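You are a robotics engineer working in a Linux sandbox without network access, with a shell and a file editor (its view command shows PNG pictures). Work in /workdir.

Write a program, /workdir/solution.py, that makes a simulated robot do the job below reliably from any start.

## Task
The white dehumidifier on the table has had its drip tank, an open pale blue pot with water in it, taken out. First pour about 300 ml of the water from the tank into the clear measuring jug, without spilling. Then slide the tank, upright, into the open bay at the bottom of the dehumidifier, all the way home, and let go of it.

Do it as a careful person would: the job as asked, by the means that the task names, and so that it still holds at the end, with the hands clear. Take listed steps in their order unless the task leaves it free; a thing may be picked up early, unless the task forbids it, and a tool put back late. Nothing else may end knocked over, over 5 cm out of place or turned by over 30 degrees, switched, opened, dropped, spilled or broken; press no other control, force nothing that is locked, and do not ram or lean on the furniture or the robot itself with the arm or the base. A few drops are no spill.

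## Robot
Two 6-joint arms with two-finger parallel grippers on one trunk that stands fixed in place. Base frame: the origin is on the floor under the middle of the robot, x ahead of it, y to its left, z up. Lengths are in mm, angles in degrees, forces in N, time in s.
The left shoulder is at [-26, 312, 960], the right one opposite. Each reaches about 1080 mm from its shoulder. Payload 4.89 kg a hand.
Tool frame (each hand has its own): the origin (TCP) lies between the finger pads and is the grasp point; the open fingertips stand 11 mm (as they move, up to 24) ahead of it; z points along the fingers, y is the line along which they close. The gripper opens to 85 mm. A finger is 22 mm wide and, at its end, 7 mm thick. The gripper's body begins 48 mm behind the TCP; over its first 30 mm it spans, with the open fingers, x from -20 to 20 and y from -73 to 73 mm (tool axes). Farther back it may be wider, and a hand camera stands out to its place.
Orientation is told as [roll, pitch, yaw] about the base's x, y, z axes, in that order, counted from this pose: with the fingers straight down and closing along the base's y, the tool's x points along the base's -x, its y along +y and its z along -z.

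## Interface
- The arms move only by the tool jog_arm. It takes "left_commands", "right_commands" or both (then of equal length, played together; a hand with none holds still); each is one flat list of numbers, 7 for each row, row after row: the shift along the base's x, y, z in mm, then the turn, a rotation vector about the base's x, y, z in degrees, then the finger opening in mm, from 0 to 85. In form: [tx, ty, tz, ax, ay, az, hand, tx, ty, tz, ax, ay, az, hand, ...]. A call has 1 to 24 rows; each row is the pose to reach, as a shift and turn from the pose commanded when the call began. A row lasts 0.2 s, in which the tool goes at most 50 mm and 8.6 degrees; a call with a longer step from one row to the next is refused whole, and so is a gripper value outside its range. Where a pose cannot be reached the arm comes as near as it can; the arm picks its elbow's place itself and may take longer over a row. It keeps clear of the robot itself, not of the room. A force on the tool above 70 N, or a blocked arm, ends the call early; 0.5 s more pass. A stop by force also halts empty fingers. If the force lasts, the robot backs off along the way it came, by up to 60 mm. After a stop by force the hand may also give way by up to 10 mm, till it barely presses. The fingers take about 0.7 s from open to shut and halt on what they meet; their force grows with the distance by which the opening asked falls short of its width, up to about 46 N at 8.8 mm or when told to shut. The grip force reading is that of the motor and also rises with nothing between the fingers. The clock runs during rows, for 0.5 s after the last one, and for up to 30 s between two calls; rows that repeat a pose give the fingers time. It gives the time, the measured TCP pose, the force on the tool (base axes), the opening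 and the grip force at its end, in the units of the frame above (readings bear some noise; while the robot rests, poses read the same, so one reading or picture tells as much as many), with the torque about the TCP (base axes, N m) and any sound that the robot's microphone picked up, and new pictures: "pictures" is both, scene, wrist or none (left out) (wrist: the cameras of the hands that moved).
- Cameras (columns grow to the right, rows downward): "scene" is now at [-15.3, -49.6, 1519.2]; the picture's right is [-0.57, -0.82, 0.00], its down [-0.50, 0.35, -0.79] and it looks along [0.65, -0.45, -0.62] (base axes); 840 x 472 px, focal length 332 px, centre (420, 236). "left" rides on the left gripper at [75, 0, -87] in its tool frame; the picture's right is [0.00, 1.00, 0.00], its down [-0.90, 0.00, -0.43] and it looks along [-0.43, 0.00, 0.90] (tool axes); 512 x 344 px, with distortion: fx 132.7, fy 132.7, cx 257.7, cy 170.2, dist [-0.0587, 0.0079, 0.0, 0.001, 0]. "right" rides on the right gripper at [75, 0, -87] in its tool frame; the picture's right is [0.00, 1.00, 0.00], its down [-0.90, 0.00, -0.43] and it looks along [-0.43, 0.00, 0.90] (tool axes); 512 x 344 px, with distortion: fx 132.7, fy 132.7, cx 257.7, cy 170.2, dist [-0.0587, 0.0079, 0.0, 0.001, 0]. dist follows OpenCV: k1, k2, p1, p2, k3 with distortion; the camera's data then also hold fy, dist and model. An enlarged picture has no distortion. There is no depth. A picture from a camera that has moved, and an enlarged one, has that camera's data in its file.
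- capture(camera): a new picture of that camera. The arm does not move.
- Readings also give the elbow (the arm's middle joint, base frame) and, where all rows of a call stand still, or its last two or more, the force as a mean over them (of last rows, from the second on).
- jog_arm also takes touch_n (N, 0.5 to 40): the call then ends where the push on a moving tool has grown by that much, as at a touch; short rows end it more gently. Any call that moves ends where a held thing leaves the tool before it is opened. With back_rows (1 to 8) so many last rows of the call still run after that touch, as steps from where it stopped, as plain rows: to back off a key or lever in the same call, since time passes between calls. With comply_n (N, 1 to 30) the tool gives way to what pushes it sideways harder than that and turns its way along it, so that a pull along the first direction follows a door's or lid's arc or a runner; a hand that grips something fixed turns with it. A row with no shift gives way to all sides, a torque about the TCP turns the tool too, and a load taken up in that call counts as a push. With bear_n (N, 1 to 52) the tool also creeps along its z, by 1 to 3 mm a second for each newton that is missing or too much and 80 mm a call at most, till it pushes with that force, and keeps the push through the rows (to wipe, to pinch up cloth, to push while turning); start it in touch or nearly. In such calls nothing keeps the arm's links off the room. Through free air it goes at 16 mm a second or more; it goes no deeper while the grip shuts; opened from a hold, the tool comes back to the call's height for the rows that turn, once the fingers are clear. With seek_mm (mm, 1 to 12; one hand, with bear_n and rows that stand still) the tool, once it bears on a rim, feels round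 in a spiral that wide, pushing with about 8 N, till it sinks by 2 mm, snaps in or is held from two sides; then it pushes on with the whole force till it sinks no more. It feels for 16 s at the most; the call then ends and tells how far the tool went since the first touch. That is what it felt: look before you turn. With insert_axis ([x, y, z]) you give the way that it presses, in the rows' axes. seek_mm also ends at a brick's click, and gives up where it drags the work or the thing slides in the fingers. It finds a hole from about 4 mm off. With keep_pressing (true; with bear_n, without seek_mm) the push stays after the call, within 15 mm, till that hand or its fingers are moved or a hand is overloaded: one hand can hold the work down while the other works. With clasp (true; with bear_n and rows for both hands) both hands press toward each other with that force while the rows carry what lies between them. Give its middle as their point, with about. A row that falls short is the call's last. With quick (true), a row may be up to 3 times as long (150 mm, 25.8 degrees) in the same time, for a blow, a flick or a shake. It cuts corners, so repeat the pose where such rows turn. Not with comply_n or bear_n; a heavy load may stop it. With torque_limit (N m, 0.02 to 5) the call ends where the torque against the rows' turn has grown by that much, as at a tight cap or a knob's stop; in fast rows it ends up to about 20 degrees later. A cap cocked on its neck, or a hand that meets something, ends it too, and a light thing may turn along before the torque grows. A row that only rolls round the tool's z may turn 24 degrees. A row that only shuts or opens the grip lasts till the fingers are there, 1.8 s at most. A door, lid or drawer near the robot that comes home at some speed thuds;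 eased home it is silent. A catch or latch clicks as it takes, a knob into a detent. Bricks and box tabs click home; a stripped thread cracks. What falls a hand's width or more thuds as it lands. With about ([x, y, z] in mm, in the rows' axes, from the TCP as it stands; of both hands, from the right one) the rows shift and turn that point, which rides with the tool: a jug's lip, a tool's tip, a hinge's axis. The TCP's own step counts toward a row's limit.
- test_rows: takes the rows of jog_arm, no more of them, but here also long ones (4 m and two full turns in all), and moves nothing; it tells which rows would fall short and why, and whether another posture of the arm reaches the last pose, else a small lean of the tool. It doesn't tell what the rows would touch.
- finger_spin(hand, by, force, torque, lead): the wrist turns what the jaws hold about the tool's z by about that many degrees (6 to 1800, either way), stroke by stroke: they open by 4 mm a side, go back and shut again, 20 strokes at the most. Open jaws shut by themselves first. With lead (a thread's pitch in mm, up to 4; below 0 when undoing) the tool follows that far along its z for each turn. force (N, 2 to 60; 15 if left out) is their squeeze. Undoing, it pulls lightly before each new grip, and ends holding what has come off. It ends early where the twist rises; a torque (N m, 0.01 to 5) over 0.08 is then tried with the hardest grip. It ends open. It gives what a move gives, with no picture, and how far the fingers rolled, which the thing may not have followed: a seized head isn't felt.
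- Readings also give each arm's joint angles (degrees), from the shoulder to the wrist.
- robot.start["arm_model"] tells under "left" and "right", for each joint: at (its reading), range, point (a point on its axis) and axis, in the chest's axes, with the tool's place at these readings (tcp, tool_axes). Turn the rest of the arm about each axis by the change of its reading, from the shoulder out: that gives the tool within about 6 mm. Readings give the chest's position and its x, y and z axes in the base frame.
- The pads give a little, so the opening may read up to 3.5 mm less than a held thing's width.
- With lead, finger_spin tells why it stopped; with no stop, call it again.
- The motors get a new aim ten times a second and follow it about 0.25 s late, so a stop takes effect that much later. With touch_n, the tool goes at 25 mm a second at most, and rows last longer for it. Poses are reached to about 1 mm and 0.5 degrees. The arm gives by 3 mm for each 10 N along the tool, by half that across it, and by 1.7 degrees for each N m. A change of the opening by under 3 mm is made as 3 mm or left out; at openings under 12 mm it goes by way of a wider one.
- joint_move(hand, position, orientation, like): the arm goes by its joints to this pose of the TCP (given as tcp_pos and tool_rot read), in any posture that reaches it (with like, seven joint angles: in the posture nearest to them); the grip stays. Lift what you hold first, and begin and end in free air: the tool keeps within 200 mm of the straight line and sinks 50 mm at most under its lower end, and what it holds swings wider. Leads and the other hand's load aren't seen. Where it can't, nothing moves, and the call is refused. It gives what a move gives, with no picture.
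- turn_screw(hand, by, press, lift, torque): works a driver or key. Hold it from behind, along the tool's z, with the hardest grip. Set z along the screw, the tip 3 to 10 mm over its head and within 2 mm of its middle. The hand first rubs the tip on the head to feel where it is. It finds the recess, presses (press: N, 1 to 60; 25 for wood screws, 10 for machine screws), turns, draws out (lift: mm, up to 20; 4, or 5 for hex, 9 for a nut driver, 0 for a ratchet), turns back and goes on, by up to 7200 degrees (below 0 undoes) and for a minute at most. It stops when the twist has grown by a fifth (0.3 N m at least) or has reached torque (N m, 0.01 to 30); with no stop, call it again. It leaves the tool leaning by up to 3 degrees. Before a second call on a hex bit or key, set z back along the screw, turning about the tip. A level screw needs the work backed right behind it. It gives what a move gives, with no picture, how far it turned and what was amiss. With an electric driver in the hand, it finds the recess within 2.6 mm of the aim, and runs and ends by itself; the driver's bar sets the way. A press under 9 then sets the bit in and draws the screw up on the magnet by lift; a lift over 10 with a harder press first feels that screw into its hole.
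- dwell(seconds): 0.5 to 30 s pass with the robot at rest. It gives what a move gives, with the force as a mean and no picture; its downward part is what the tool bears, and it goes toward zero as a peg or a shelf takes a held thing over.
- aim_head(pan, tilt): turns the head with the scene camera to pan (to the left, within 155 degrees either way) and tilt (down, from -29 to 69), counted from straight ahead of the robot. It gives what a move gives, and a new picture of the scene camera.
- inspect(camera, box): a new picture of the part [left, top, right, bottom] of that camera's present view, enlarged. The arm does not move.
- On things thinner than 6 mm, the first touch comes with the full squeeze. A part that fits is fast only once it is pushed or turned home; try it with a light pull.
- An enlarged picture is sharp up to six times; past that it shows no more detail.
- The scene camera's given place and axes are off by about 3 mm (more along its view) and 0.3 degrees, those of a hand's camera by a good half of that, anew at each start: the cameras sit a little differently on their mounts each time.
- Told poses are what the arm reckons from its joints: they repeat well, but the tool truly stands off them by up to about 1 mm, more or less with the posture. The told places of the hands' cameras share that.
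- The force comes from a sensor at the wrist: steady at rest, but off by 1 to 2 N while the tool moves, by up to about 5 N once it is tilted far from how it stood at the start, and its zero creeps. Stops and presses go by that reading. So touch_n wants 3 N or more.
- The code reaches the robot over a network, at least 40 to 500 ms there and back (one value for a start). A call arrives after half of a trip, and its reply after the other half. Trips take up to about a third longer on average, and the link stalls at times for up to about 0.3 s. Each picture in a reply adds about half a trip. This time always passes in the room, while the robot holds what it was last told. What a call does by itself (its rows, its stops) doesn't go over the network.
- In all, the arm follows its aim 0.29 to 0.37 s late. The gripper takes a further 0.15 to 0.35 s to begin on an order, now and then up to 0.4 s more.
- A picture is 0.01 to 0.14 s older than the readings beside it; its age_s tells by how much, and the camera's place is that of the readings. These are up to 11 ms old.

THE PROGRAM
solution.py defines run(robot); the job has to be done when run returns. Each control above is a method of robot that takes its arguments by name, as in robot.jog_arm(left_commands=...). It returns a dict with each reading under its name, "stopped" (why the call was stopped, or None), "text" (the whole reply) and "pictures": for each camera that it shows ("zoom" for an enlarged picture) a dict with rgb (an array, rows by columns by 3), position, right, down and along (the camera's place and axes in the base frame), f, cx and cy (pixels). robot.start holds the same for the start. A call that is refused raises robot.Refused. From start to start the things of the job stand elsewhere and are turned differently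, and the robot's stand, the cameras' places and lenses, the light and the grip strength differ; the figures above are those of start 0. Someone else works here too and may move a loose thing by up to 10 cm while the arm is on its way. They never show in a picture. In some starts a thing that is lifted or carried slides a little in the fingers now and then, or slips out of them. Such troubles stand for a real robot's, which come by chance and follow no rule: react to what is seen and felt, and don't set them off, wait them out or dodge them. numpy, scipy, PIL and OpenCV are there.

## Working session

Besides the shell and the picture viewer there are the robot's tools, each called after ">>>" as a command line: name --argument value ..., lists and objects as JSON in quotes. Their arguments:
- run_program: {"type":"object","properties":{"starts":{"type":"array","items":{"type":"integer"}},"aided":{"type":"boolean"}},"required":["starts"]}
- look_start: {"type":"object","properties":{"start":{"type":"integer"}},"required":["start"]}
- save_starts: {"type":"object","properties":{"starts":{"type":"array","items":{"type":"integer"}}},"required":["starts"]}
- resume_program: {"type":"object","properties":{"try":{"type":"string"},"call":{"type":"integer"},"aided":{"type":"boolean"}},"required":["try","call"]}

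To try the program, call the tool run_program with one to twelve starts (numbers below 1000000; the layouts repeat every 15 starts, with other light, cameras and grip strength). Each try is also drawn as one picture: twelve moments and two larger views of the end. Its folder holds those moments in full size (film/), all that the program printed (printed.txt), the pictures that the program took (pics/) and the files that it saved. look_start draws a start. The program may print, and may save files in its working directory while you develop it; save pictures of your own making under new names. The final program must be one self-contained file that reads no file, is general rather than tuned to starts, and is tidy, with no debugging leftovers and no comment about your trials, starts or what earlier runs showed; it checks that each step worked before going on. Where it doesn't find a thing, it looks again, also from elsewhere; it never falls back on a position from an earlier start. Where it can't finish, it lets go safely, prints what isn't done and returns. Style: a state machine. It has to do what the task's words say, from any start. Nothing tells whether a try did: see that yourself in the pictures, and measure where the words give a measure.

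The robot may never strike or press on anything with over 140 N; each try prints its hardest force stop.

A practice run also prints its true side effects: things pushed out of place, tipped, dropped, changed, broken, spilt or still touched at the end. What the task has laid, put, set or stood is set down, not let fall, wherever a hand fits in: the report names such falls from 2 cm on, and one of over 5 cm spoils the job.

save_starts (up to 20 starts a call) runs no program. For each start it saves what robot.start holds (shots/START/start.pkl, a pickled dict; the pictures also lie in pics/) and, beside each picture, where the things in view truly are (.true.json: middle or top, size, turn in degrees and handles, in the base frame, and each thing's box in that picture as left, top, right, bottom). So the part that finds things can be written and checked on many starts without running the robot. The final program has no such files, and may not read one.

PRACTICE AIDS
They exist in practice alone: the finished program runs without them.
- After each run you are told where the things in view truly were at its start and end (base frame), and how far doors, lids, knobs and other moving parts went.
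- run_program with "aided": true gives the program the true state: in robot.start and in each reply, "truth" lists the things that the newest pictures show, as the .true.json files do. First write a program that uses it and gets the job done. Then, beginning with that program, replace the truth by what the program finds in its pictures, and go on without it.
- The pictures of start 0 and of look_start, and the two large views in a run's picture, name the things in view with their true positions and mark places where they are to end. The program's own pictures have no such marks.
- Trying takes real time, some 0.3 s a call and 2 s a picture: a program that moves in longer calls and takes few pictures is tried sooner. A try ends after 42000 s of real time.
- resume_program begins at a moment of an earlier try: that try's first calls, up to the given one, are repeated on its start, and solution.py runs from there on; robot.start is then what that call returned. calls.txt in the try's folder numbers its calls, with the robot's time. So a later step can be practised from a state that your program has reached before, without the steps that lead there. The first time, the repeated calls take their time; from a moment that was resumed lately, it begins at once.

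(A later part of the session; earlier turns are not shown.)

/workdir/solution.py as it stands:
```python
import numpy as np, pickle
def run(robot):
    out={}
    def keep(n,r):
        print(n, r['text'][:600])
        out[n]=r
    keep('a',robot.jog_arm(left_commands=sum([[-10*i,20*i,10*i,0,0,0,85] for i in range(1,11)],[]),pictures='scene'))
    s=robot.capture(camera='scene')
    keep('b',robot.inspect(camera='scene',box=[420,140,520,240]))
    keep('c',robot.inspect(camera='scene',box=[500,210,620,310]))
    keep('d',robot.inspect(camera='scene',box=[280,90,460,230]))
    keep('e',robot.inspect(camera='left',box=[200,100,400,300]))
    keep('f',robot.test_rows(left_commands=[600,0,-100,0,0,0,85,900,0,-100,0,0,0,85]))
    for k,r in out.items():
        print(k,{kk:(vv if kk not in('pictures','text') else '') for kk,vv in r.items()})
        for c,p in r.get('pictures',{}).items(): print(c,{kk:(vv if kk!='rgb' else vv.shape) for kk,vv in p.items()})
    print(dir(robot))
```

```bash
cd /workdir; ls runs/004_start11 runs/004_start11/pics; cat runs/004_start11/calls.txt; head -c 2500 runs/004_start11/printed.txt; python3 -c "
import cv2,glob,numpy as np
fs=sorted(glob.glob('runs/004_start11/pics/*.png'));print(fs)
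z=[cv2.imread(f) for f in fs if 'zoom' in f]
print([a.shape for a in z])
"
```

```text
runs/004_start11:
calls.txt
film
film.png
pics
printed.txt
solution.py

runs/004_start11/pics:
000_left.json
000_left.png
000_right.json
000_right.png
000_scene.json
000_scene.png
001_scene.json
001_scene.png
002_scene.json
002_scene.png
003_zoom.json
003_zoom.png
004_zoom.json
004_zoom.png
005_zoom.json
005_zoom.png
006_zoom.json
006_zoom.png
1 2.9 s jog_arm
2 3.5 s capture
3 4.1 s inspect
4 4.6 s inspect
5 5.3 s inspect
6 5.9 s inspect
7 6.5 s test_rows
a time: 2.9
left_tcp_pos: [267.1, 623.6, 1403.9]
left_tool_rot: [-0.1, -0.1, 0.0]
left_force: [0.2, 0.1, 0.4]
left_ft_torque: [-0.01, 0.04, 0.0]
left_opening: 85.1
left_grip_force: 0.0
left_joint angles: [-72.0, -16.2, 0.0, 61.1, 44.7, 89.9, -72.1]
left_elbow: [30.1, 305.1, 1368.1]
right_tcp_pos: [386.7, 34.0, 1235.8]
right_tool_rot: [0.0, 0.0, -0.1]
right_force: [0.2, -0.3, 0.3]
right_ft_torque: [0.02, 0.0, 0.01]
right_opening: 85.1
right_grip_force: 0.0
right_joint angles: [40.4, 8.6, 0.0, 67.0, 75.6, 90.0, 40.4]
right_elbow: [103.9, -374.0, 1380.0]
left joints allow a turn about the tool's z 
b 4.72 times; it has an f, cx and cy of its own
c 4.72 times; it has an f, cx and cy of its own
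d 3.37 times; it has an f, cx and cy of its own
e 1.57 times; it has an f, cx and cy of its own
f left hand would fall short: row 1, 2 (row 1: joint 3 at its end (1 is at the shoulder); short by 188.0 mm and 0.0 degrees; no clear posture reaches the last pose from here)
a {'stopped': None, 'text': '', 'time': 2.9, 'left_tcp_pos': [267.1, 623.6, 1403.9], 'left_tool_rot': [-0.1, -0.1, 0.0], 'left_force': [0.2, 0.1, 0.4], 'left_ft_torque': [-0.01, 0.04, 0.0], 'left_opening': 85.1, 'left_grip_force': 0.0, 'left_joint angles': [-72.0, -16.2, 0.0, 61.1, 44.7, 89.9, -72.1], 'left_elbow': [30.1, 305.1, 1368.1], 'right_tcp_pos': [386.7, 34.0, 1235.8], 'right_tool_rot': [0.0, 0.0, -0.1], 'right_force': [0.2, -0.3, 0.3], 'right_ft_torque': [0.02, 0.0, 0.01], 'right_opening': 85.1, 'right_grip_force': 0.0, 'right_joint angles': [40.4, 8.6, 0.0, 67.0, 75.6, 90.0, 40.4], 'right_elbow': [103.9, -374.0, 1380.0], "left joints allow a turn about the tool's z of": [100.0, -240.0], 'chest position': [0.0, 0.1, 960.0], 'chest axes': [[1.0, 0.0, 0.0], [0.0, 1.0, -0.0001], [0.0, 0.0001, 1.0]], 'head pan, tilt': [35.6, 36.1], 'truth': [{'name': 'dehumidifier tank', 'centre': [884.0, 510.0, 960.0], 'size': [150.0, 146.0, 160.0], 'yaw': 14.0, 'tilt': 0, 'foot_top_z': [880.0, 1040.0]}, {'name': 'measuring jug', 'centre': [721.0, 170.0, 952.0], 'size': [173.0, 120.0, 145.0], 'yaw': 111.0, 'tilt': 0, 'foot_top_z': [880.0, 1025.0], 'handles': [[692.0, 245.0, 960.0]]}, {'name': 'dehumidifier bay', 'top': [850.0, 865.0, 910.0], 'size': [300.0, 170.0], 'yaw': 0.0}], 'pictures': ''}
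scene {'position': array([ -14.9,   51. , 1522.2]), 'right': array([ 0.5816, -0.8135,  0.    ]), 'down': array([-0.4796, -0.3429, -0.8077]), 'along': array([ 0.6571,  0.4697, -0.5895]), 'f': 354.3, 'cx': 420.0, 'cy': 236.0, '['runs/004_start11/pics/000_left.png', 'runs/004_start11/pics/000_right.png', 'runs/004_start11/pics/000_scene.png', 'runs/004_start11/pics/001_scene.png', 'runs/004_start11/pics/002_scene.png', 'runs/004_start11/pics/003_zoom.png', 'runs/004_start11/pics/004_zoom.png', 'runs/004_start11/pics/005_zoom.png', 'runs/004_start11/pics/006_zoom.png']
[(472, 840, 3), (472, 840, 3), (472, 840, 3), (346, 512, 3)]
```

```bash
cd /workdir; python3 -c "
import cv2,glob,numpy as np
p='runs/004_start11/pics/'
z=[cv2.imread(p+f) for f in ('003_zoom.png','004_zoom.png','005_zoom.png','006_zoom.png')]
z[3]=cv2.resize(z[3],(698,472)); z[3]=np.hstack([z[3],np.zeros((472,142,3),np.uint8)])
cv2.imwrite('w/a.png',np.vstack([np.hstack(z[:2]),np.hstack(z[2:])]))
"
```

```text
(no output)
```

View /workdir/w/a.png

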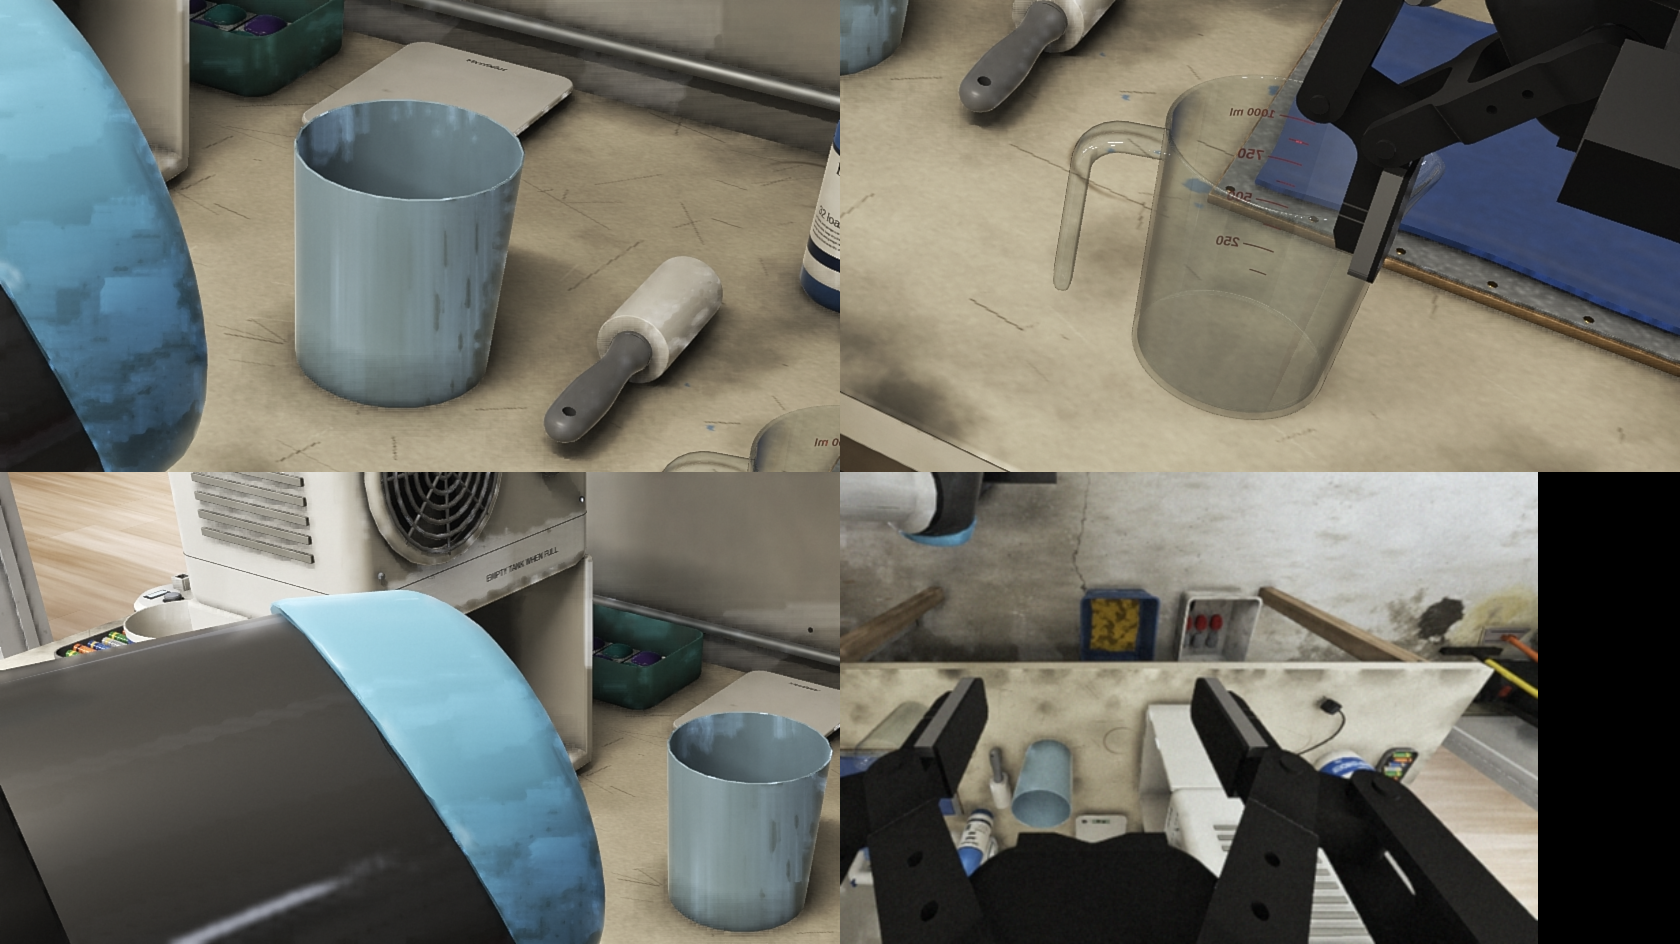

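```bash
cd /workdir; cat > w/k0.py <<'E'
import pickle,numpy as np
from scipy.spatial.transform import Rotation as Ro
np.set_printoptions(precision=3,suppress=True,linewidth=150)
for st in (0,9):
  s=pickle.load(open(f'shots/{st}/start.pkl','rb'))
  for h in ('left','right'):
    m=s['arm_model'][h]
    P=np.array(m['point']+[m['tcp']]);A=np.array(m['axis']+m['tool_axes'])
    for j in range(6,-1,-1):
        if j==2: continue
        R=Ro.from_rotvec(-np.radians(m['at'][j])*A[j]/np.linalg.norm(A[j])).as_matrix()
        P[j+1:]=(P[j+1:]-P[j])@R.T+P[j]; A[j+1:]=A[j+1:]@R.T
    print(h);print(np.hstack([P[:7],A[:7]]));print(P[7],A[7:])
E
python3 w/k0.py
```

```text
left
[[ 60.    420.      0.      0.      0.     -1.   ]
 [ 59.957 282.004   0.     -0.      1.      0.   ]
 [ 59.957 282.004   0.      0.      0.      0.   ]
 [ 59.966 413.004 425.03   -0.      1.     -0.   ]
 [ 60.044 412.944 817.071   0.     -1.     -0.   ]
 [ 60.052 285.974 817.071   1.      0.     -0.   ]
 [160.046 185.976 817.01    0.      1.     -0.   ]]
[159.989  43.875 817.02 ] [[-1.  0.  0.]
 [-0. -0. -1.]
 [-0. -1.  0.]]
right
[[  60.    -420.       0.       0.       0.       1.   ]
 [  59.956 -281.984    0.      -0.       1.       0.   ]
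 [  59.956 -281.984    0.       0.       0.       0.   ]
 [  60.032 -412.973  424.987   -0.       1.       0.   ]
 [  60.006 -413.004  816.908    0.      -1.      -0.   ]
 [  60.033 -285.988  816.908   -1.      -0.       0.   ]
 [ 160.054 -185.994  816.864   -0.       1.       0.   ]]
[160.082 -43.894 816.917] [[-1. -0.  0.]
 [ 0. -0.  1.]
 [-0.  1.  0.]]
left
[[ 60.    420.      0.      0.      0.     -1.   ]
 [ 60.023 281.988   0.     -0.      1.      0.   ]
 [ 60.023 281.988   0.      0.      0.      0.   ]
 [ 60.032 412.955 424.998  -0.      1.     -0.   ]
 [ 60.046 412.998 816.996   0.     -1.      0.   ]
 [ 60.049 286.036 816.996   1.      0.     -0.   ]
 [160.076 186.032 816.997  -0.      1.      0.   ]]
[160.083  43.932 817.024] [[-1. -0.  0.]
 [-0.  0. -1.]
 [ 0. -1. -0.]]
right
[[  60.    -420.       0.       0.       0.       1.   ]
 [  60.001 -281.96     0.      -0.       1.       0.   ]
 [  60.001 -281.96     0.       0.       0.       0.   ]
 [  59.984 -413.029  425.013   -0.       1.      -0.   ]
 [  59.956 -413.     816.986    0.      -1.       0.   ]
 [  59.989 -286.002  816.986   -1.      -0.       0.   ]
 [ 159.95  -185.97   816.944    0.       1.      -0.   ]]
[159.982 -43.97  816.953] [[-1.  0.  0.]
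 [ 0.  0.  1.]
 [ 0.  1. -0.]]
```

```bash
cd /workdir; cat > w/lib.py <<'E'
import numpy as np, cv2, pickle
from scipy.spatial.transform import Rotation as Ro
np.set_printoptions(precision=2,suppress=True,linewidth=170)
UP=np.array([0,0,1.0]); DOWN=np.diag([-1.0,1,-1])
def unit(v): v=np.asarray(v,float); return v/np.linalg.norm(v,axis=-1,keepdims=True)
def rot(axis,deg): return Ro.from_rotvec(unit(axis)*np.radians(deg)).as_matrix()
def rv(R): return Ro.from_matrix(R).as_rotvec(degrees=True)
def rpy(R): return Ro.from_matrix(R@DOWN).as_euler('xyz',degrees=True)
def from_rpy(a): return Ro.from_euler('xyz',a,degrees=True).as_matrix()@DOWN
def frame(z,x):
    z=unit(z); x=unit(x-np.dot(x,z)*z); return np.stack([x,np.cross(z,x),z],1)
LIM=np.array([[-170,170],[-95,112],[2,164],[-66,273],[-170,170],[-175,175]],float)
def fk(s,q):
    R1=rot([0,0,1],s*q[0]); b=np.array([60,-420.*s,960])
    e=np.array([425*np.sin(np.radians(q[1])),7*s,425*np.cos(np.radians(q[1]))])
    a=np.radians(q[1]+q[2]); w1=e+392*np.array([np.sin(a),0,np.cos(a)])
    w2=w1+[0,127*s,0]; Ra=rot([0,1,0],q[1]+q[2]-q[3]); w3=w2+100*Ra[:,0]
    R=R1@Ra@rot([1,0,0],-s*q[4])@rot([0,1,0],q[5])@np.array([[-1,0,0],[0,0,s],[0,s,0]])
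    return b+R1@w3+242*R[:,2],R
def ik(s,p,R):
    out=[]; W=p-242*R[:,2]-[60,-420.*s,960]; rho=np.hypot(*W[:2])
    if rho<135: return out
    for sh in (1,-1):
        r=sh*np.sqrt(rho**2-134**2); phi=np.arctan2(W[1],W[0])-np.arctan2(134*s,r)
        M=rot([0,0,1],-np.degrees(phi))@R@np.array([[-1,0,0],[0,0,s],[0,s,0]]).T
        for wr in (1,-1):
            b=np.arccos(np.clip(M[1,1],-1,1))*wr; al=np.arctan2(wr*M[0,1],wr*M[2,1]); q6=np.arctan2(wr*M[1,0],-wr*M[1,2])
            x,z=r-100*np.cos(al),W[2]+100*np.sin(al); c=(x*x+z*z-425**2-392**2)/(2*425*392)
            if abs(c)>1: continue
            q3=np.arccos(c); q2=np.arctan2(x,z)-np.arctan2(392*np.sin(q3),425+392*c)
            q=np.degrees([s*phi,q2,q3,q2+q3-al,-s*b,q6]); mid=LIM.mean(1); q=(q-mid+180)%360-180+mid
            if np.all(q>=LIM[:,0])and np.all(q<=LIM[:,1]): out.append(q)
    return out
class Hand:
    def __init__(s,robot,name):
        s.robot=robot; s.name=name; s.s=1 if name=='right' else -1; s.open=85; s.read(robot.start); s.p,s.R=s.mp,s.mR
        if s.r[name+'_opening']<60: s.open=0
    def read(s,r):
        n=s.name; s.r=r; s.mp=np.array(r[n+'_tcp_pos']); s.mR=from_rpy(r[n+'_tool_rot']); s.F=np.array(r[n+'_force']); s.T=np.array(r[n+'_ft_torque'])
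        q=r[n+'_joint angles']; s.q=np.array(q[:2]+q[3:])
    def rows(s,poses,**kw):
        kw.setdefault('pictures','none')
        for i in range(0,len(poses),24):
            c=[]
            for p,R in poses[i:i+24]: c+=list(p-s.p)+list(rv(R@s.R.T))+[s.open]
            r=s.robot.jog_arm(**{s.name+'_commands':[float(x) for x in c]},**kw); s.read(r)
            if r['stopped']: print('STOP',r['stopped']); s.p,s.R=s.mp,s.mR; return r
            s.p,s.R=p,R
        return r
    def line(s,p,R=None,mm=40,deg=7,hold=0,**kw):
        R=s.R if R is None else R; p=np.array(p,float); w=rv(R@s.R.T); n=int(max(1,np.ceil(np.linalg.norm(p-s.p)/mm),np.ceil(np.linalg.norm(w)/deg)))
        return s.rows([(s.p+(p-s.p)*k/n,Ro.from_rotvec(w*k/n,degrees=True).as_matrix()@s.R) for k in range(1,n+1)]+[(p,R)]*hold,**kw)
    def joints(s,p,R):
        sol=ik(s.s,np.array(p,float),R); 
        sol=[q for q in sol if q[4]*s.q[4]>0] or sol
        q=min(sol,key=lambda q:np.abs(q-s.q).max()); q0=s.q; n=1
        while True:
            P=[fk(s.s,q0+(q-q0)*k/n) for k in range(n+1)]
            if all(np.linalg.norm(a[0]-b[0])<42 and np.linalg.norm(rv(a[1]@b[1].T))<7.5 for a,b in zip(P,P[1:])): break
            n+=1
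        r=s.rows(P[1:]); print('joints',q,s.q,s.mp-p); return r
    def grip(s,o):
        s.open=o; return s.rows([(s.p,s.R)])
    def zoom(s,target,z):
        cp=s.mp+s.mR@[75,0,-87]; d=np.array(target)-cp; t=s.mR.T@d
        x,y=t[1]/(t@[-.43,0,.9]),(t@[-.9,0,-.43])/(t@[-.43,0,.9]); r2=x*x+y*y; k=1-.0587*r2+.0079*r2*r2
        u,v=257.7+132.7*x*k,170.2+132.7*y*k; w,h=256/z,172/z
        u=np.clip(u,w,512-w);v=np.clip(v,h,344-h)
        return s.robot.inspect(camera=s.name,box=[int(u-w),int(v-h),int(u+w),int(v+h)])['pictures']['zoom']
    def look(s,eye,target,x=UP,pitch=10):
        d=unit(np.array(target,float)-eye); R=frame(d,np.array(x,float)); R=R@rot([0,1,0],pitch)
        return s.joints(eye-R@[75,0,-87],R)
def truth(r): return {t['name'].split()[-1]:t for t in r['truth']}
class Bay:
    def __init__(s,b):
        a=np.radians(b['yaw']); s.o=np.array(b['top'][:2]+[0.]); s.v=np.array([np.cos(a),np.sin(a),0]); s.u=np.array([np.sin(a),-np.cos(a),0]); s.R=np.stack([s.u,s.v,UP],1)
    def w(s,*p): return s.o+s.R@np.array(p,float)
    def l(s,p): return (np.array(p)-s.o)@s.R
E
cat > w/t.py <<'E'
exec(open('w/lib.py').read())
rng=np.random.default_rng(0)
for s in (1,-1):
    bad=0
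    for i in range(300):
        q=rng.uniform(LIM[:,0],LIM[:,1]); p,R=fk(s,q)
        if not any(np.abs(a-q).max()<1e-3 for a in ik(s,p,R)): bad+=1
    print(bad)
st=pickle.load(open('shots/0/start.pkl','rb'))
for n,s in(('right',1),('left',-1)):
    q=st[n+'_joint angles'];p,R=fk(s,q[:2]+q[3:]);print(p,st[n+'_tcp_pos'],rpy(R),st[n+'_tool_rot'])
E
python3 w/t.py
cat > w/e1.py <<'E'
def run(robot):
    T=truth(robot.start); B=Bay(T['bay']); print(T)
    h=Hand(robot,'left')
    views=[((600,-250,1250),(50,0,1050),[2,4]),((480,-20,1150),(85,0,990),[2,3]),((450,-330,1300),(600,100,900),[1.5]),((450,-380,1400),(300,300,1250),[1.5]),((250,-420,1150),(50,-150,1050),[2,4]),((80,-450,1100),(80,-150,1100),[1.5,4])]
    for e,t,zs in views:
        h.look(B.w(*e),B.w(*t))
        robot.capture(camera='left')
        for z in zs: h.zoom(B.w(*t),z)
E
cat w/lib.py w/e1.py > solution.py
```

```text
8
8
[ 374.94 -291.35 1289.9 ] [375.3, -291.0, 1289.9] [-0.1 -0.1  0.1] [-0.1, -0.1, 0.1]
[ 387.54  -11.22 1235.51] [387.8, -11.2, 1235.8] [ 0.08 -0.06 -0.  ] [0.0, -0.1, 0.1]
```

```bash
cd /workdir; sed -i 's/(480,-20,1150),(85,0,990)/(560,-30,1220),(85,0,990)/' w/e1.py; cat w/lib.py w/e1.py > solution.py
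cat > w/sheet.py <<'E'
import sys,cv2,glob,numpy as np
d=sys.argv[1]; sel=sys.argv[2:]
fs=sorted(glob.glob(d+'/pics/*.png'))
if sel: fs=[f for f in fs if any(int(f.split('/')[-1][:3])==int(k) for k in sel)]
else: fs=[f for f in fs if not f.split('/')[-1].startswith('000')]
ims=[]
for f in fs:
    a=cv2.imread(f); s=min(512/a.shape[1],346/a.shape[0]); a=cv2.resize(a,None,fx=s,fy=s,interpolation=cv2.INTER_AREA); b=np.zeros((346,512,3),np.uint8); b[:a.shape[0],:a.shape[1]]=a[:346,:512]
    cv2.putText(b,f.split('/')[-1][:-4],(5,18),0,.6,(0,255,255),2); ims.append(b)
while len(ims)%3: ims.append(np.zeros_like(ims[0]))
cv2.imwrite('w/a.png',np.vstack([np.hstack(ims[i:i+3]) for i in range(0,len(ims),3)]))
E
```

```text
(no output)
```

>>> run_program --starts '[11]' --aided true

```text
start 11: the program crashed; ended at 0 s after 0 calls; force stops 0; side effects: none; picture: runs/005_start11/film.png
truly, at the start (base frame, mm): dehumidifier tank middle [884.0, 510.0, 960.0], turned 14.0 degrees; measuring jug middle [721.0, 170.0, 952.0], turned 111.0 degrees; dehumidifier bay top [850.0, 865.0, 910.0], turned 0.0 degrees
truly, at the end (base frame, mm): dehumidifier tank middle [884.0, 510.0, 960.0], turned 14.0 degrees; measuring jug middle [721.0, 170.0, 952.0], turned 111.0 degrees; dehumidifier bay top [850.0, 865.0, 910.0], turned 0.0 degrees
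{'tank': {'name': 'dehumidifier tank', 'centre': [884.0, 510.0, 960.0], 'size': [150.0, 146.0, 160.0], 'yaw': 14.0, 'tilt': 0, 'foot_top_z': [880.0, 1040.0]}, 'jug': {'name': 'measuring jug', 'centre': [721.0, 170.0, 952.0], 'size': [173.0, 120.0, 145.0], 'yaw': 111.0, 'tilt': 0, 'foot_top_z': [880.0, 1025.0], 'handles': [[692.0, 245.0, 960.0]]}, 'bay': {'name': 'dehumidifier bay', 'top': [850.0, 865.0, 910.0], 'size': [300.0, 170.0], 'yaw': 0.0}}
Traceback (most recent call last):
  File "solution.py", line 84, in run
    h.look(B.w(*e),B.w(*t))
    ~~~~~~^^^^^^^^^^^^^^^^^
  File "solution.py", line 72, in look
    return s.joints(eye-R@[75,0,-87],R)
           ~~~~~~~~^^^^^^^^^^^^^^^^^^^^
  File "solution.py", line 56, in joints
    q=min(sol,key=lambda q:np.abs(q-s.q).max()); q0=s.q; n=1
ValueError: min() iterable argument is empty
```

```bash
cd /workdir; cat > w/t.py <<'E'
exec(open('w/lib.py').read())
B=Bay({'top':[850,865,910],'yaw':0})
views=[((600,-250,1250),(50,0,1050),[2,4]),((560,-30,1220),(85,0,990),[2,3]),((450,-330,1300),(600,100,900),[1.5]),((450,-380,1400),(300,300,1250),[1.5]),((250,-420,1150),(50,-150,1050),[2,4]),((80,-450,1100),(80,-150,1100),[1.5,4])]
for e,t,z in views:
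  for x in (UP,-UP):
    eye=B.w(*e);d=unit(B.w(*t)-eye);R=frame(d,x)@rot([0,1,0],10);p=eye-R@[75,0,-87]
    print(e,x,p,[np.round(q) for q in ik(-1,p,R)])
E
python3 w/t.py
```

```text
(600, -250, 1250) [0. 0. 1.] [ 631.13  333.49 1163.2 ] []
(600, -250, 1250) [-0. -0. -1.] [ 646.41  367.11 1274.76] [array([ 12.,   7.,  87., 115., 149.,  66.]), array([  12.,   38.,   32.,  271., -149., -114.]), array([-140.,  -83.,   51.,   -5.,   32.,  -59.]), array([-140.,  -79.,   74.,  202.,  -32.,  121.])]
(560, -30, 1220) [0. 0. 1.] [ 823.99  368.18 1124.15] [array([ 11.,  46.,  47.,  68., 163., -64.]), array([-150.,  -78.,   22.,  183.,  -31.,  -28.])]
(560, -30, 1220) [-0. -0. -1.] [ 827.21  419.21 1229.95] [array([  5.,  43.,  31.,  73., 144.,  92.])]
(450, -330, 1300) [0. 0. 1.] [ 553.41  403.34 1190.72] [array([-36., -25., 130., 147.,  45., 143.]), array([-36.,  -6.,  96., -47., -45., -37.]), array([-164.,  -82.,   96.,  -44.,   92.,   -1.])]
(450, -330, 1300) [-0. -0. -1.] [ 626.63  377.8  1279.01] [array([-19., -10.,  95., 117.,  67., -32.]), array([-163.,  -81.,   95.,  155.,  -91.,   -1.])]
(450, -380, 1400) [0. 0. 1.] [ 552.14  433.12 1321.78] [array([-23., -22., 101., -13., -80.,  -0.]), array([-140.,  -73.,  101.,  -59.,   38.,    3.])]
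(450, -380, 1400) [-0. -0. -1.] [ 576.31  438.45 1436.65] [array([-21., -21., 100., 146.,  82.,  -3.]), array([-148.,  -52.,   54.,  -58.,   49., -159.]), array([-148.,  -71.,  100.,  148.,  -49.,   21.])]
(250, -420, 1150) [0. 0. 1.] [ 492.55  661.33 1065.53] [array([-54., -16., 133.,  20., -73.,  -2.])]
(250, -420, 1150) [-0. -0. -1.] [ 519.48  681.28 1178.16] [array([-50., -15., 131., 179.,  78.,  -6.]), array([-50.,  -8.,  99., -26., -78., 174.])]
(80, -450, 1100) [0. 0. 1.] [ 498.7   785.   1041.25] [array([-80.,  11., 131.,  97., -14.,  45.])]
(80, -450, 1100) [-0. -0. -1.] [ 498.7   785.   1158.75] [array([-80.,   3., 127., 175.,  14., -45.]), array([-80.,  12.,  94., -30., -14., 135.])]
```

```bash
cd /workdir; python3 - <<'E'
s=open('w/lib.py').read()
a=s.index("    def look(");b=s.index("def truth")
s=s[:a]+'''    def look(s,eye,target,pitch=10):
        d=unit(np.array(target,float)-eye); best=None
        for a in range(0,360,15):
            R=frame(d,np.array([.01,0,1]))@rot([0,0,1],a)@rot([0,1,0],pitch); p=eye-R@[75,0,-87]
            for q in ik(s.s,p,R):
                if 20<q[4]<160 and q[1]>-50:
                    c=np.abs(q-s.q).max()+.2*min(a,360-a)
                    if best is None or c<best[0]: best=(c,p,R)
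        if best is None: print('no view',eye); return
        return s.joints(*best[1:])
'''+s[b:]
open('w/lib.py','w').write(s)
E
cat > w/e1.py <<'E'
def run(robot):
    T=truth(robot.start); B=Bay(T['bay']); print(T)
    h=Hand(robot,'left')
    views=[((500,-250,1300),(50,0,1050),[2,4]),((500,-30,1260),(85,0,990),[2,3]),((450,-200,1400),(600,100,900),[1.5]),((450,-330,1400),(300,300,1250),[1.5]),((300,-380,1220),(50,-150,1050),[2,4]),((130,-400,1200),(80,-150,1080),[1.5,4])]
    for e,t,zs in views:
        h.look(B.w(*e),B.w(*t))
        robot.capture(camera='left')
        for z in zs: h.zoom(B.w(*t),z)
E
cat w/lib.py w/e1.py > solution.py
```

```text
(no output)
```

>>> run_program --starts '[11]' --aided true

```text
start 11: the program ran to its end; ended at 27 s after 22 calls; force stops 0; side effects: none; picture: runs/006_start11/film.png
truly, at the start (base frame, mm): dehumidifier tank middle [884.0, 510.0, 960.0], turned 14.0 degrees; measuring jug middle [721.0, 170.0, 952.0], turned 111.0 degrees; dehumidifier bay top [850.0, 865.0, 910.0], turned 0.0 degrees
truly, at the end (base frame, mm): dehumidifier tank middle [884.0, 510.0, 960.0], turned 14.0 degrees; measuring jug middle [721.0, 170.0, 952.0], turned 111.0 degrees; dehumidifier bay top [850.0, 865.0, 910.0], turned 0.0 degrees; dehumidifier fan middle [780.0, 775.0, 1270.0], turned to -0.0 degrees (shut 0.0, open 360.0); dehumidifier middle [850.0, 900.0, 1130.0], turned 0.0 degrees; dehumidifier dial middle [940.0, 769.0, 1245.0], turned to 0.0 degrees (shut 0.0, open 120.0)
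truly, parts that move: dehumidifier fan turns from 0 (shut) to 360 (open) degrees: -0 at the start, -0 to -0 on the way, -0 at the end; dehumidifier dial turns from 0 (shut) to 120 (open) degrees: 0 at the start, 0 to 0 on the way, 0 at the end
{'tank': {'name': 'dehumidifier tank', 'centre': [884.0, 510.0, 960.0], 'size': [150.0, 146.0, 160.0], 'yaw': 14.0, 'tilt': 0, 'foot_top_z': [880.0, 1040.0]}, 'jug': {'name': 'measuring jug', 'centre': [721.0, 170.0, 952.0], 'size': [173.0, 120.0, 145.0], 'yaw': 111.0, 'tilt': 0, 'foot_top_z': [880.0, 1025.0], 'handles': [[692.0, 245.0, 960.0]]}, 'bay': {'name': 'dehumidifier bay', 'top': [850.0, 865.0, 910.0], 'size': [300.0, 170.0], 'yaw': 0.0}}
joints [  8.82  14.65  85.91 122.5  155.25 -43.8 ] [  8.7  14.6  85.8 122.1 155.1 -43.8] [-0.15  0.69  0.19]
joints [  6.98  40.76  52.06  86.43 156.87 -83.68] [  7.   39.   54.3  89.  156.5 -81.5] [-6.27 -0.54  6.71]
joints [ -10.93   -3.81   85.05  116.76   77.14 -134.93] [ -11.5   -5.    85.7  116.8   76.1 -131.2] [-6.79 -0.02  5.99]
joints [  0.09  -8.42 105.18 172.81 113.11 -86.86] [  0.   -9.4 105.4 172.7 112.8 -83.1] [-6.92 -0.11  7.01]
joints [-16.96  -1.81 124.72 182.94 126.92 -90.83] [-17.4  -3.1 125.7 184.1 126.3 -87.6] [-6.98 -0.26  6.19]
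joints [ -58.66   -7.02  133.89  189.79   56.23 -125.2 ] [ -60.1   -8.6  134.4  188.7   54.5 -121.6] [-7.29 -0.62  7.  ]
```

```bash
cd /workdir; python3 w/sheet.py runs/006_start11; cat runs/006_start11/calls.txt | head -8
```

```text
1 3.3 s jog_arm
2 3.6 s capture
3 4.3 s inspect
4 4.9 s inspect
5 7.9 s jog_arm
6 8.3 s capture
7 8.9 s inspect
8 9.4 s inspect
```

View /workdir/w/a.png

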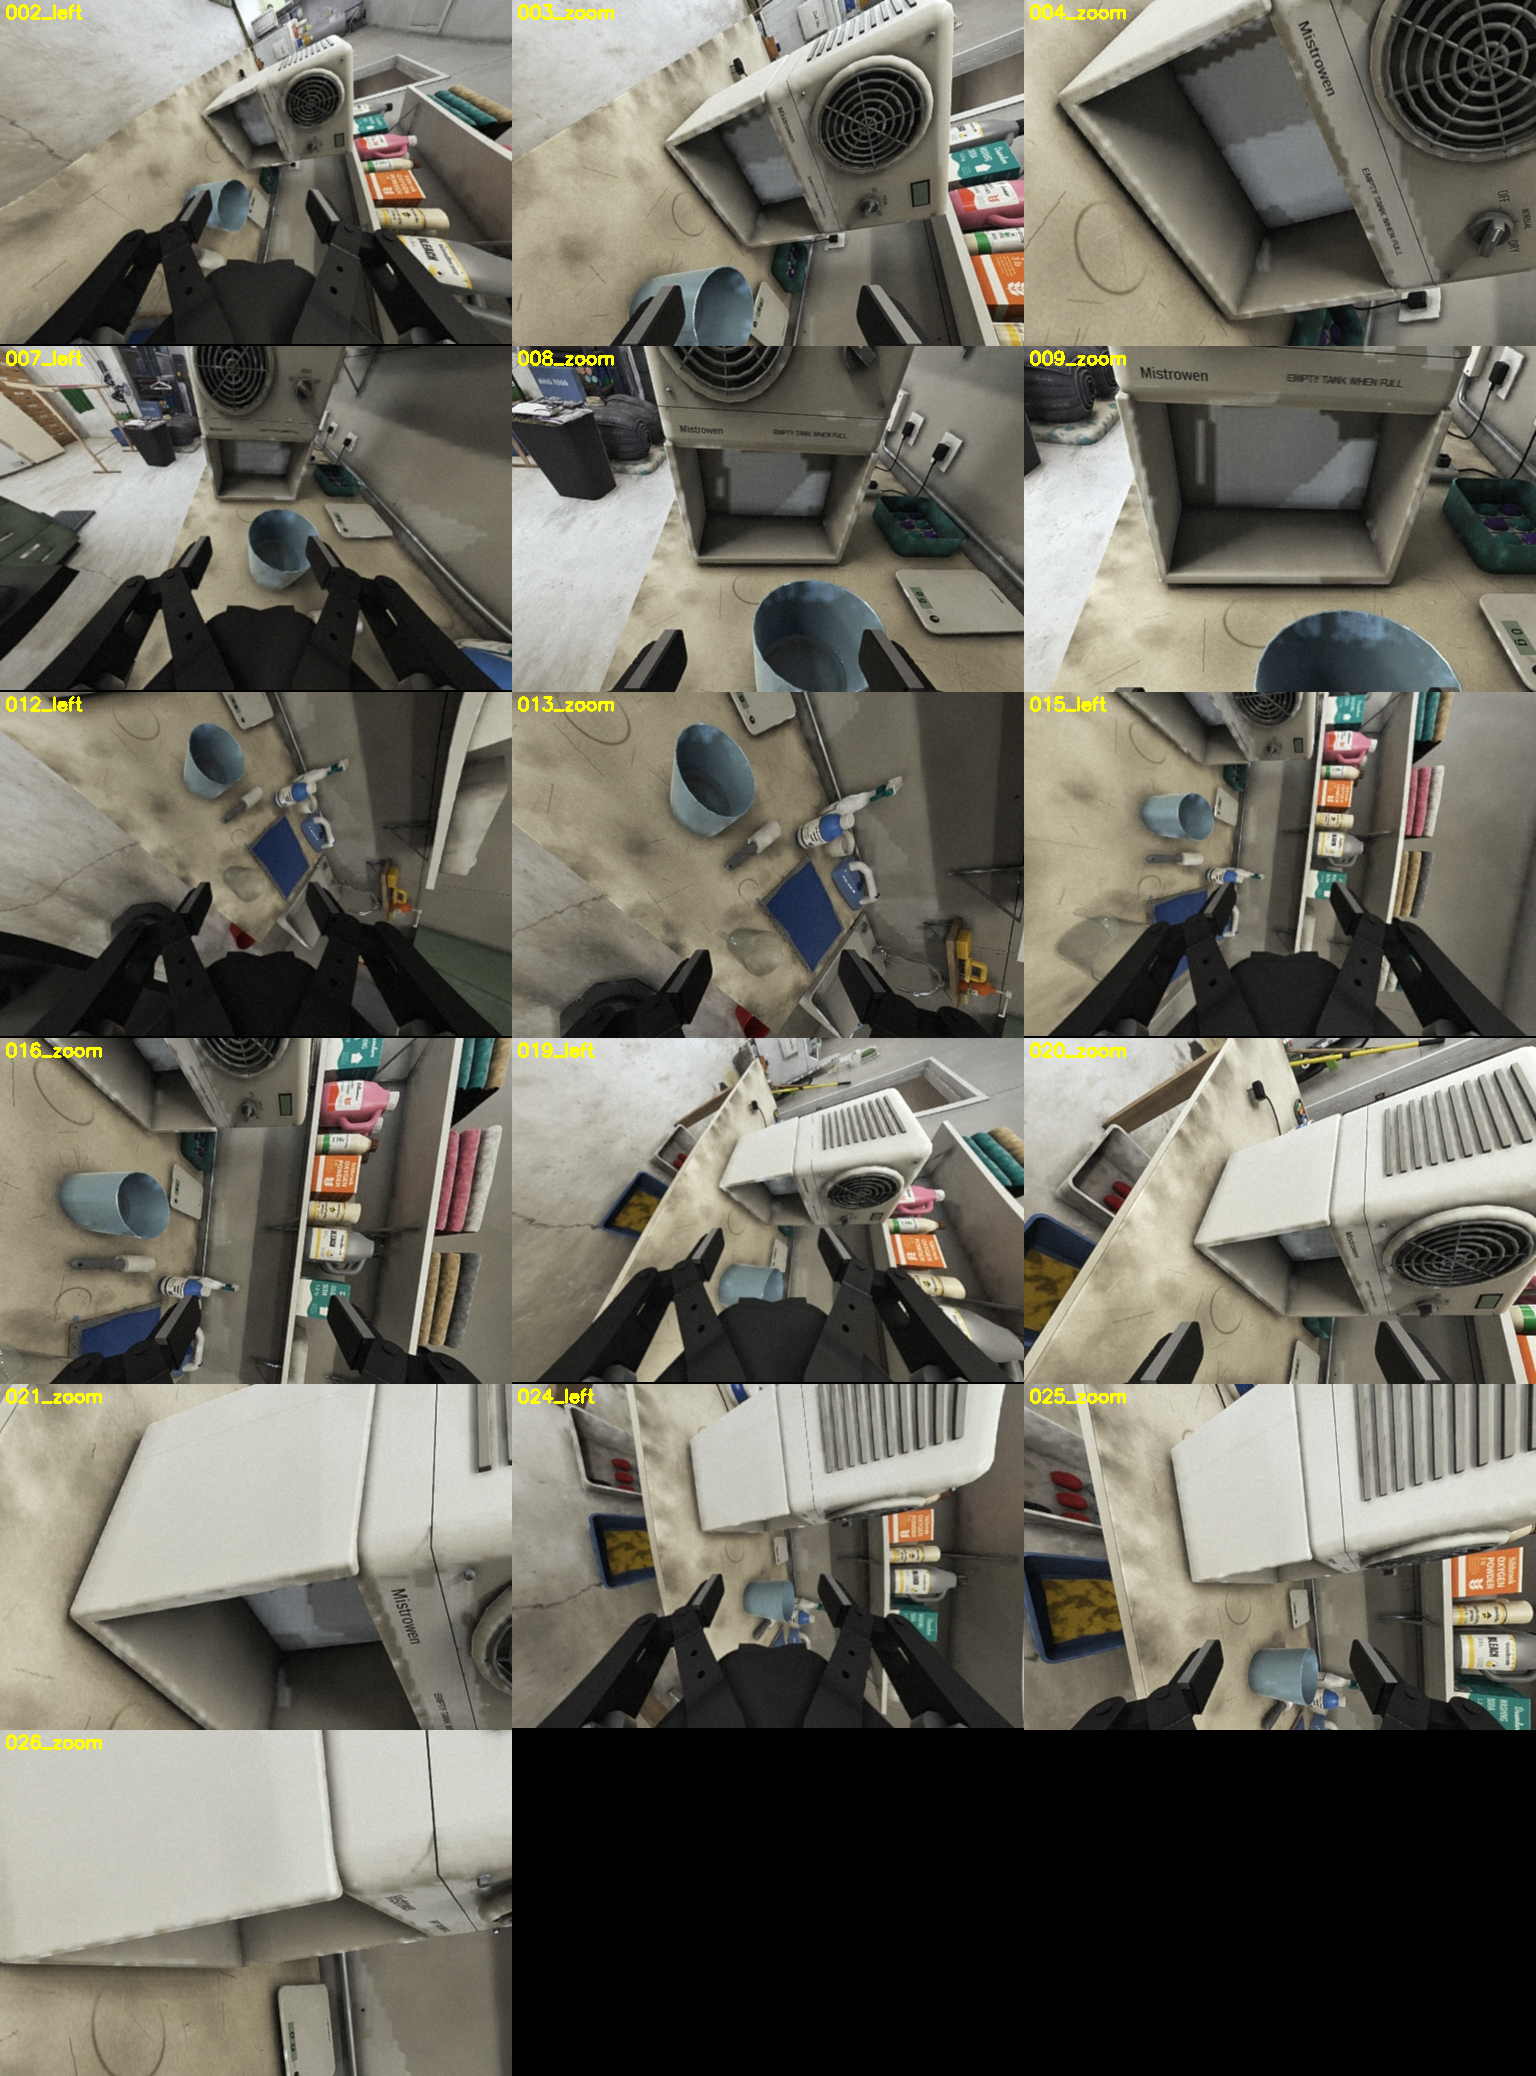

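```bash
cd /workdir; cat > w/vis.py <<'E'
import json
def load(f):
    c=json.load(open(f+'.json')); c={k:(np.array(v) if isinstance(v,list) else v) for k,v in c.items()}; c['rgb']=cv2.imread(f+'.png')[...,::-1].copy(); return c
def project(c,P):
    d=np.asarray(P,float)-c['position']; z=d@c['along']; z=np.where(z>1,z,np.nan); x=d@c['right']/z; y=d@c['down']/z
    if 'dist' in c:
        k1,k2,p1,p2,k3=c['dist']; r2=x*x+y*y; k=1+k1*r2+k2*r2*r2+k3*r2**3
        x,y=x*k+2*p1*x*y+p2*(r2+2*x*x),y*k+p1*(r2+2*y*y)+2*p2*x*y
    return np.stack([c['cx']+c['f']*x,c['cy']+c.get('fy',c['f'])*y],-1)
def rect(c,o,a,b,ra,rb,s=1.,grid=50):
    A=np.arange(ra[0],ra[1],s);Bb=np.arange(rb[1],rb[0],-s)
    P=o+A[None,:,None]*a+Bb[:,None,None]*b; uv=np.nan_to_num(project(c,P),nan=-9).astype(np.float32)-.5
    im=cv2.remap(c['rgb'],uv[...,0],uv[...,1],cv2.INTER_CUBIC)
    if grid:
        for x in range(int(np.ceil(ra[0]/grid)*grid),int(ra[1]),grid):
            im[::4,int((x-ra[0])/s)]=(255,0,0); cv2.putText(im,str(x),(int((x-ra[0])/s),12),0,.35,(255,255,0),1)
        for y in range(int(np.ceil(rb[0]/grid)*grid)+grid*(rb[0]%grid==0),int(rb[1]),grid):
            im[int((rb[1]-y)/s),::4]=(255,0,0); cv2.putText(im,str(y),(0,int((rb[1]-y)/s)),0,.35,(255,255,0),1)
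    return im
def save(im,f='w/a.png'): cv2.imwrite(f,np.ascontiguousarray(im[...,::-1]))
E
cat > w/t.py <<'E'
exec(open('w/lib.py').read());exec(open('w/vis.py').read())
B=Bay({'top':[850,865,910],'yaw':0}); d='runs/006_start11/pics/'
a=[rect(load(d+f),B.w(85,0,0),B.v,UP,(-200,200),(850,1410),.7) for f in('003_zoom','008_zoom')]
a.append(rect(load(d+'020_zoom'),B.w(0,-160,0),B.u,UP,(-200,150),(850,1410),.7))
save(np.hstack(a))
E
python3 w/t.py
```

```text
(no output)
```

View /workdir/w/a.png

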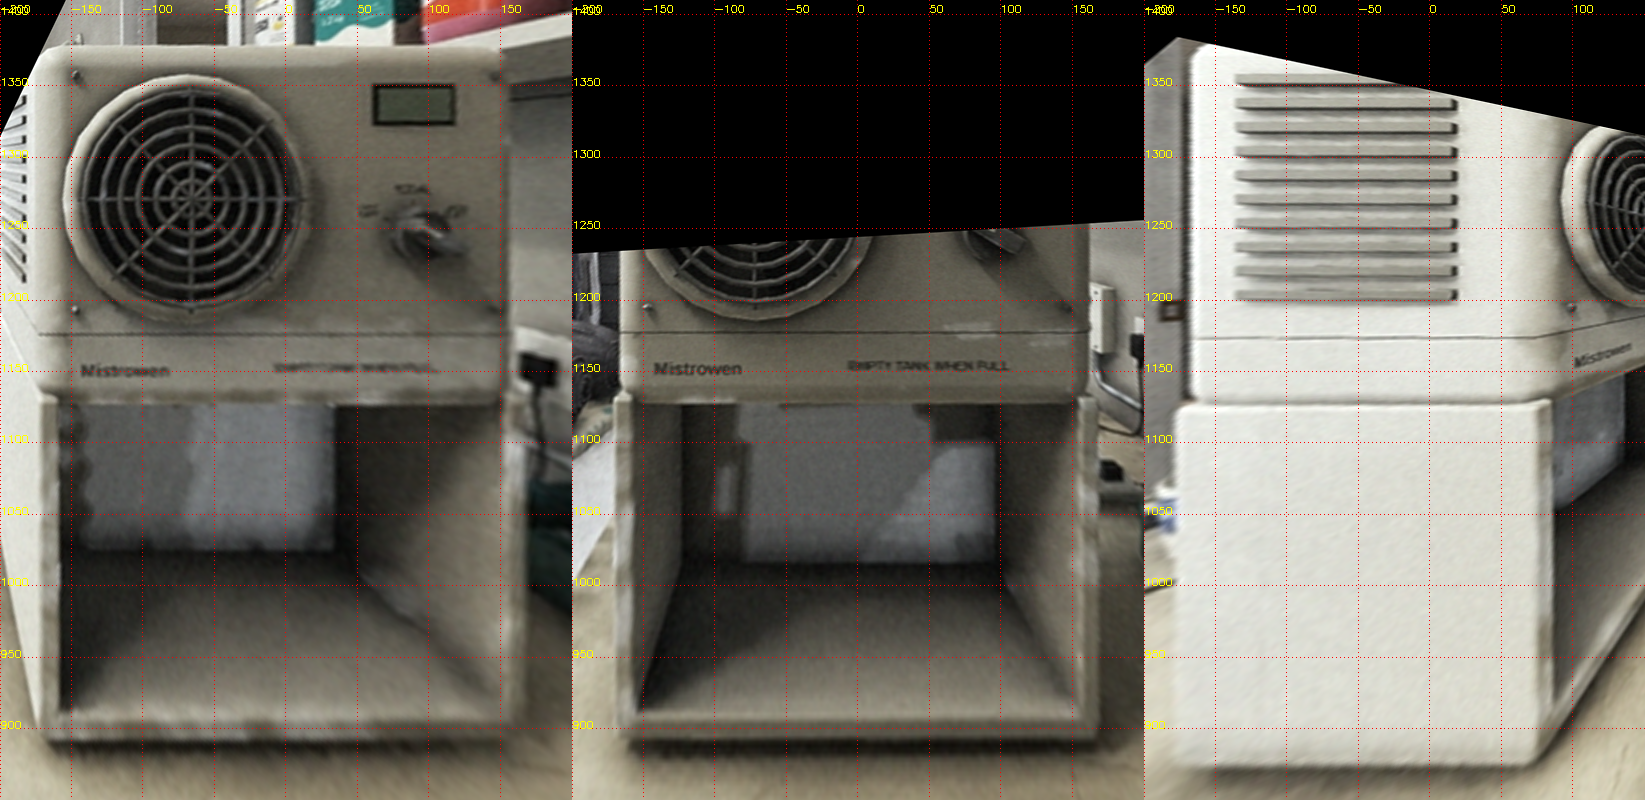

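```bash
cd /workdir; cat > w/t.py <<'E'
exec(open('w/lib.py').read());exec(open('w/vis.py').read())
B=Bay({'top':[850,865,910],'yaw':0}); d='runs/006_start11/pics/'
a=[rect(load(d+f),B.w(75,0,0),B.v,UP,(-200,200),(860,1200),.5,grid=20) for f in('004_zoom','009_zoom')]
b=[rect(load(d+f),B.w(0,-170,0),B.u,UP,(-200,200),(860,1200),.5,grid=20) for f in('020_zoom','025_zoom')]
save(np.vstack([np.hstack(a),np.hstack(b)]))
E
python3 w/t.py; grep -h -o '{"name": "dehumidifier"[^}]*}' -r runs/006_start11 shots | head -2
```

```text
(no output)
```

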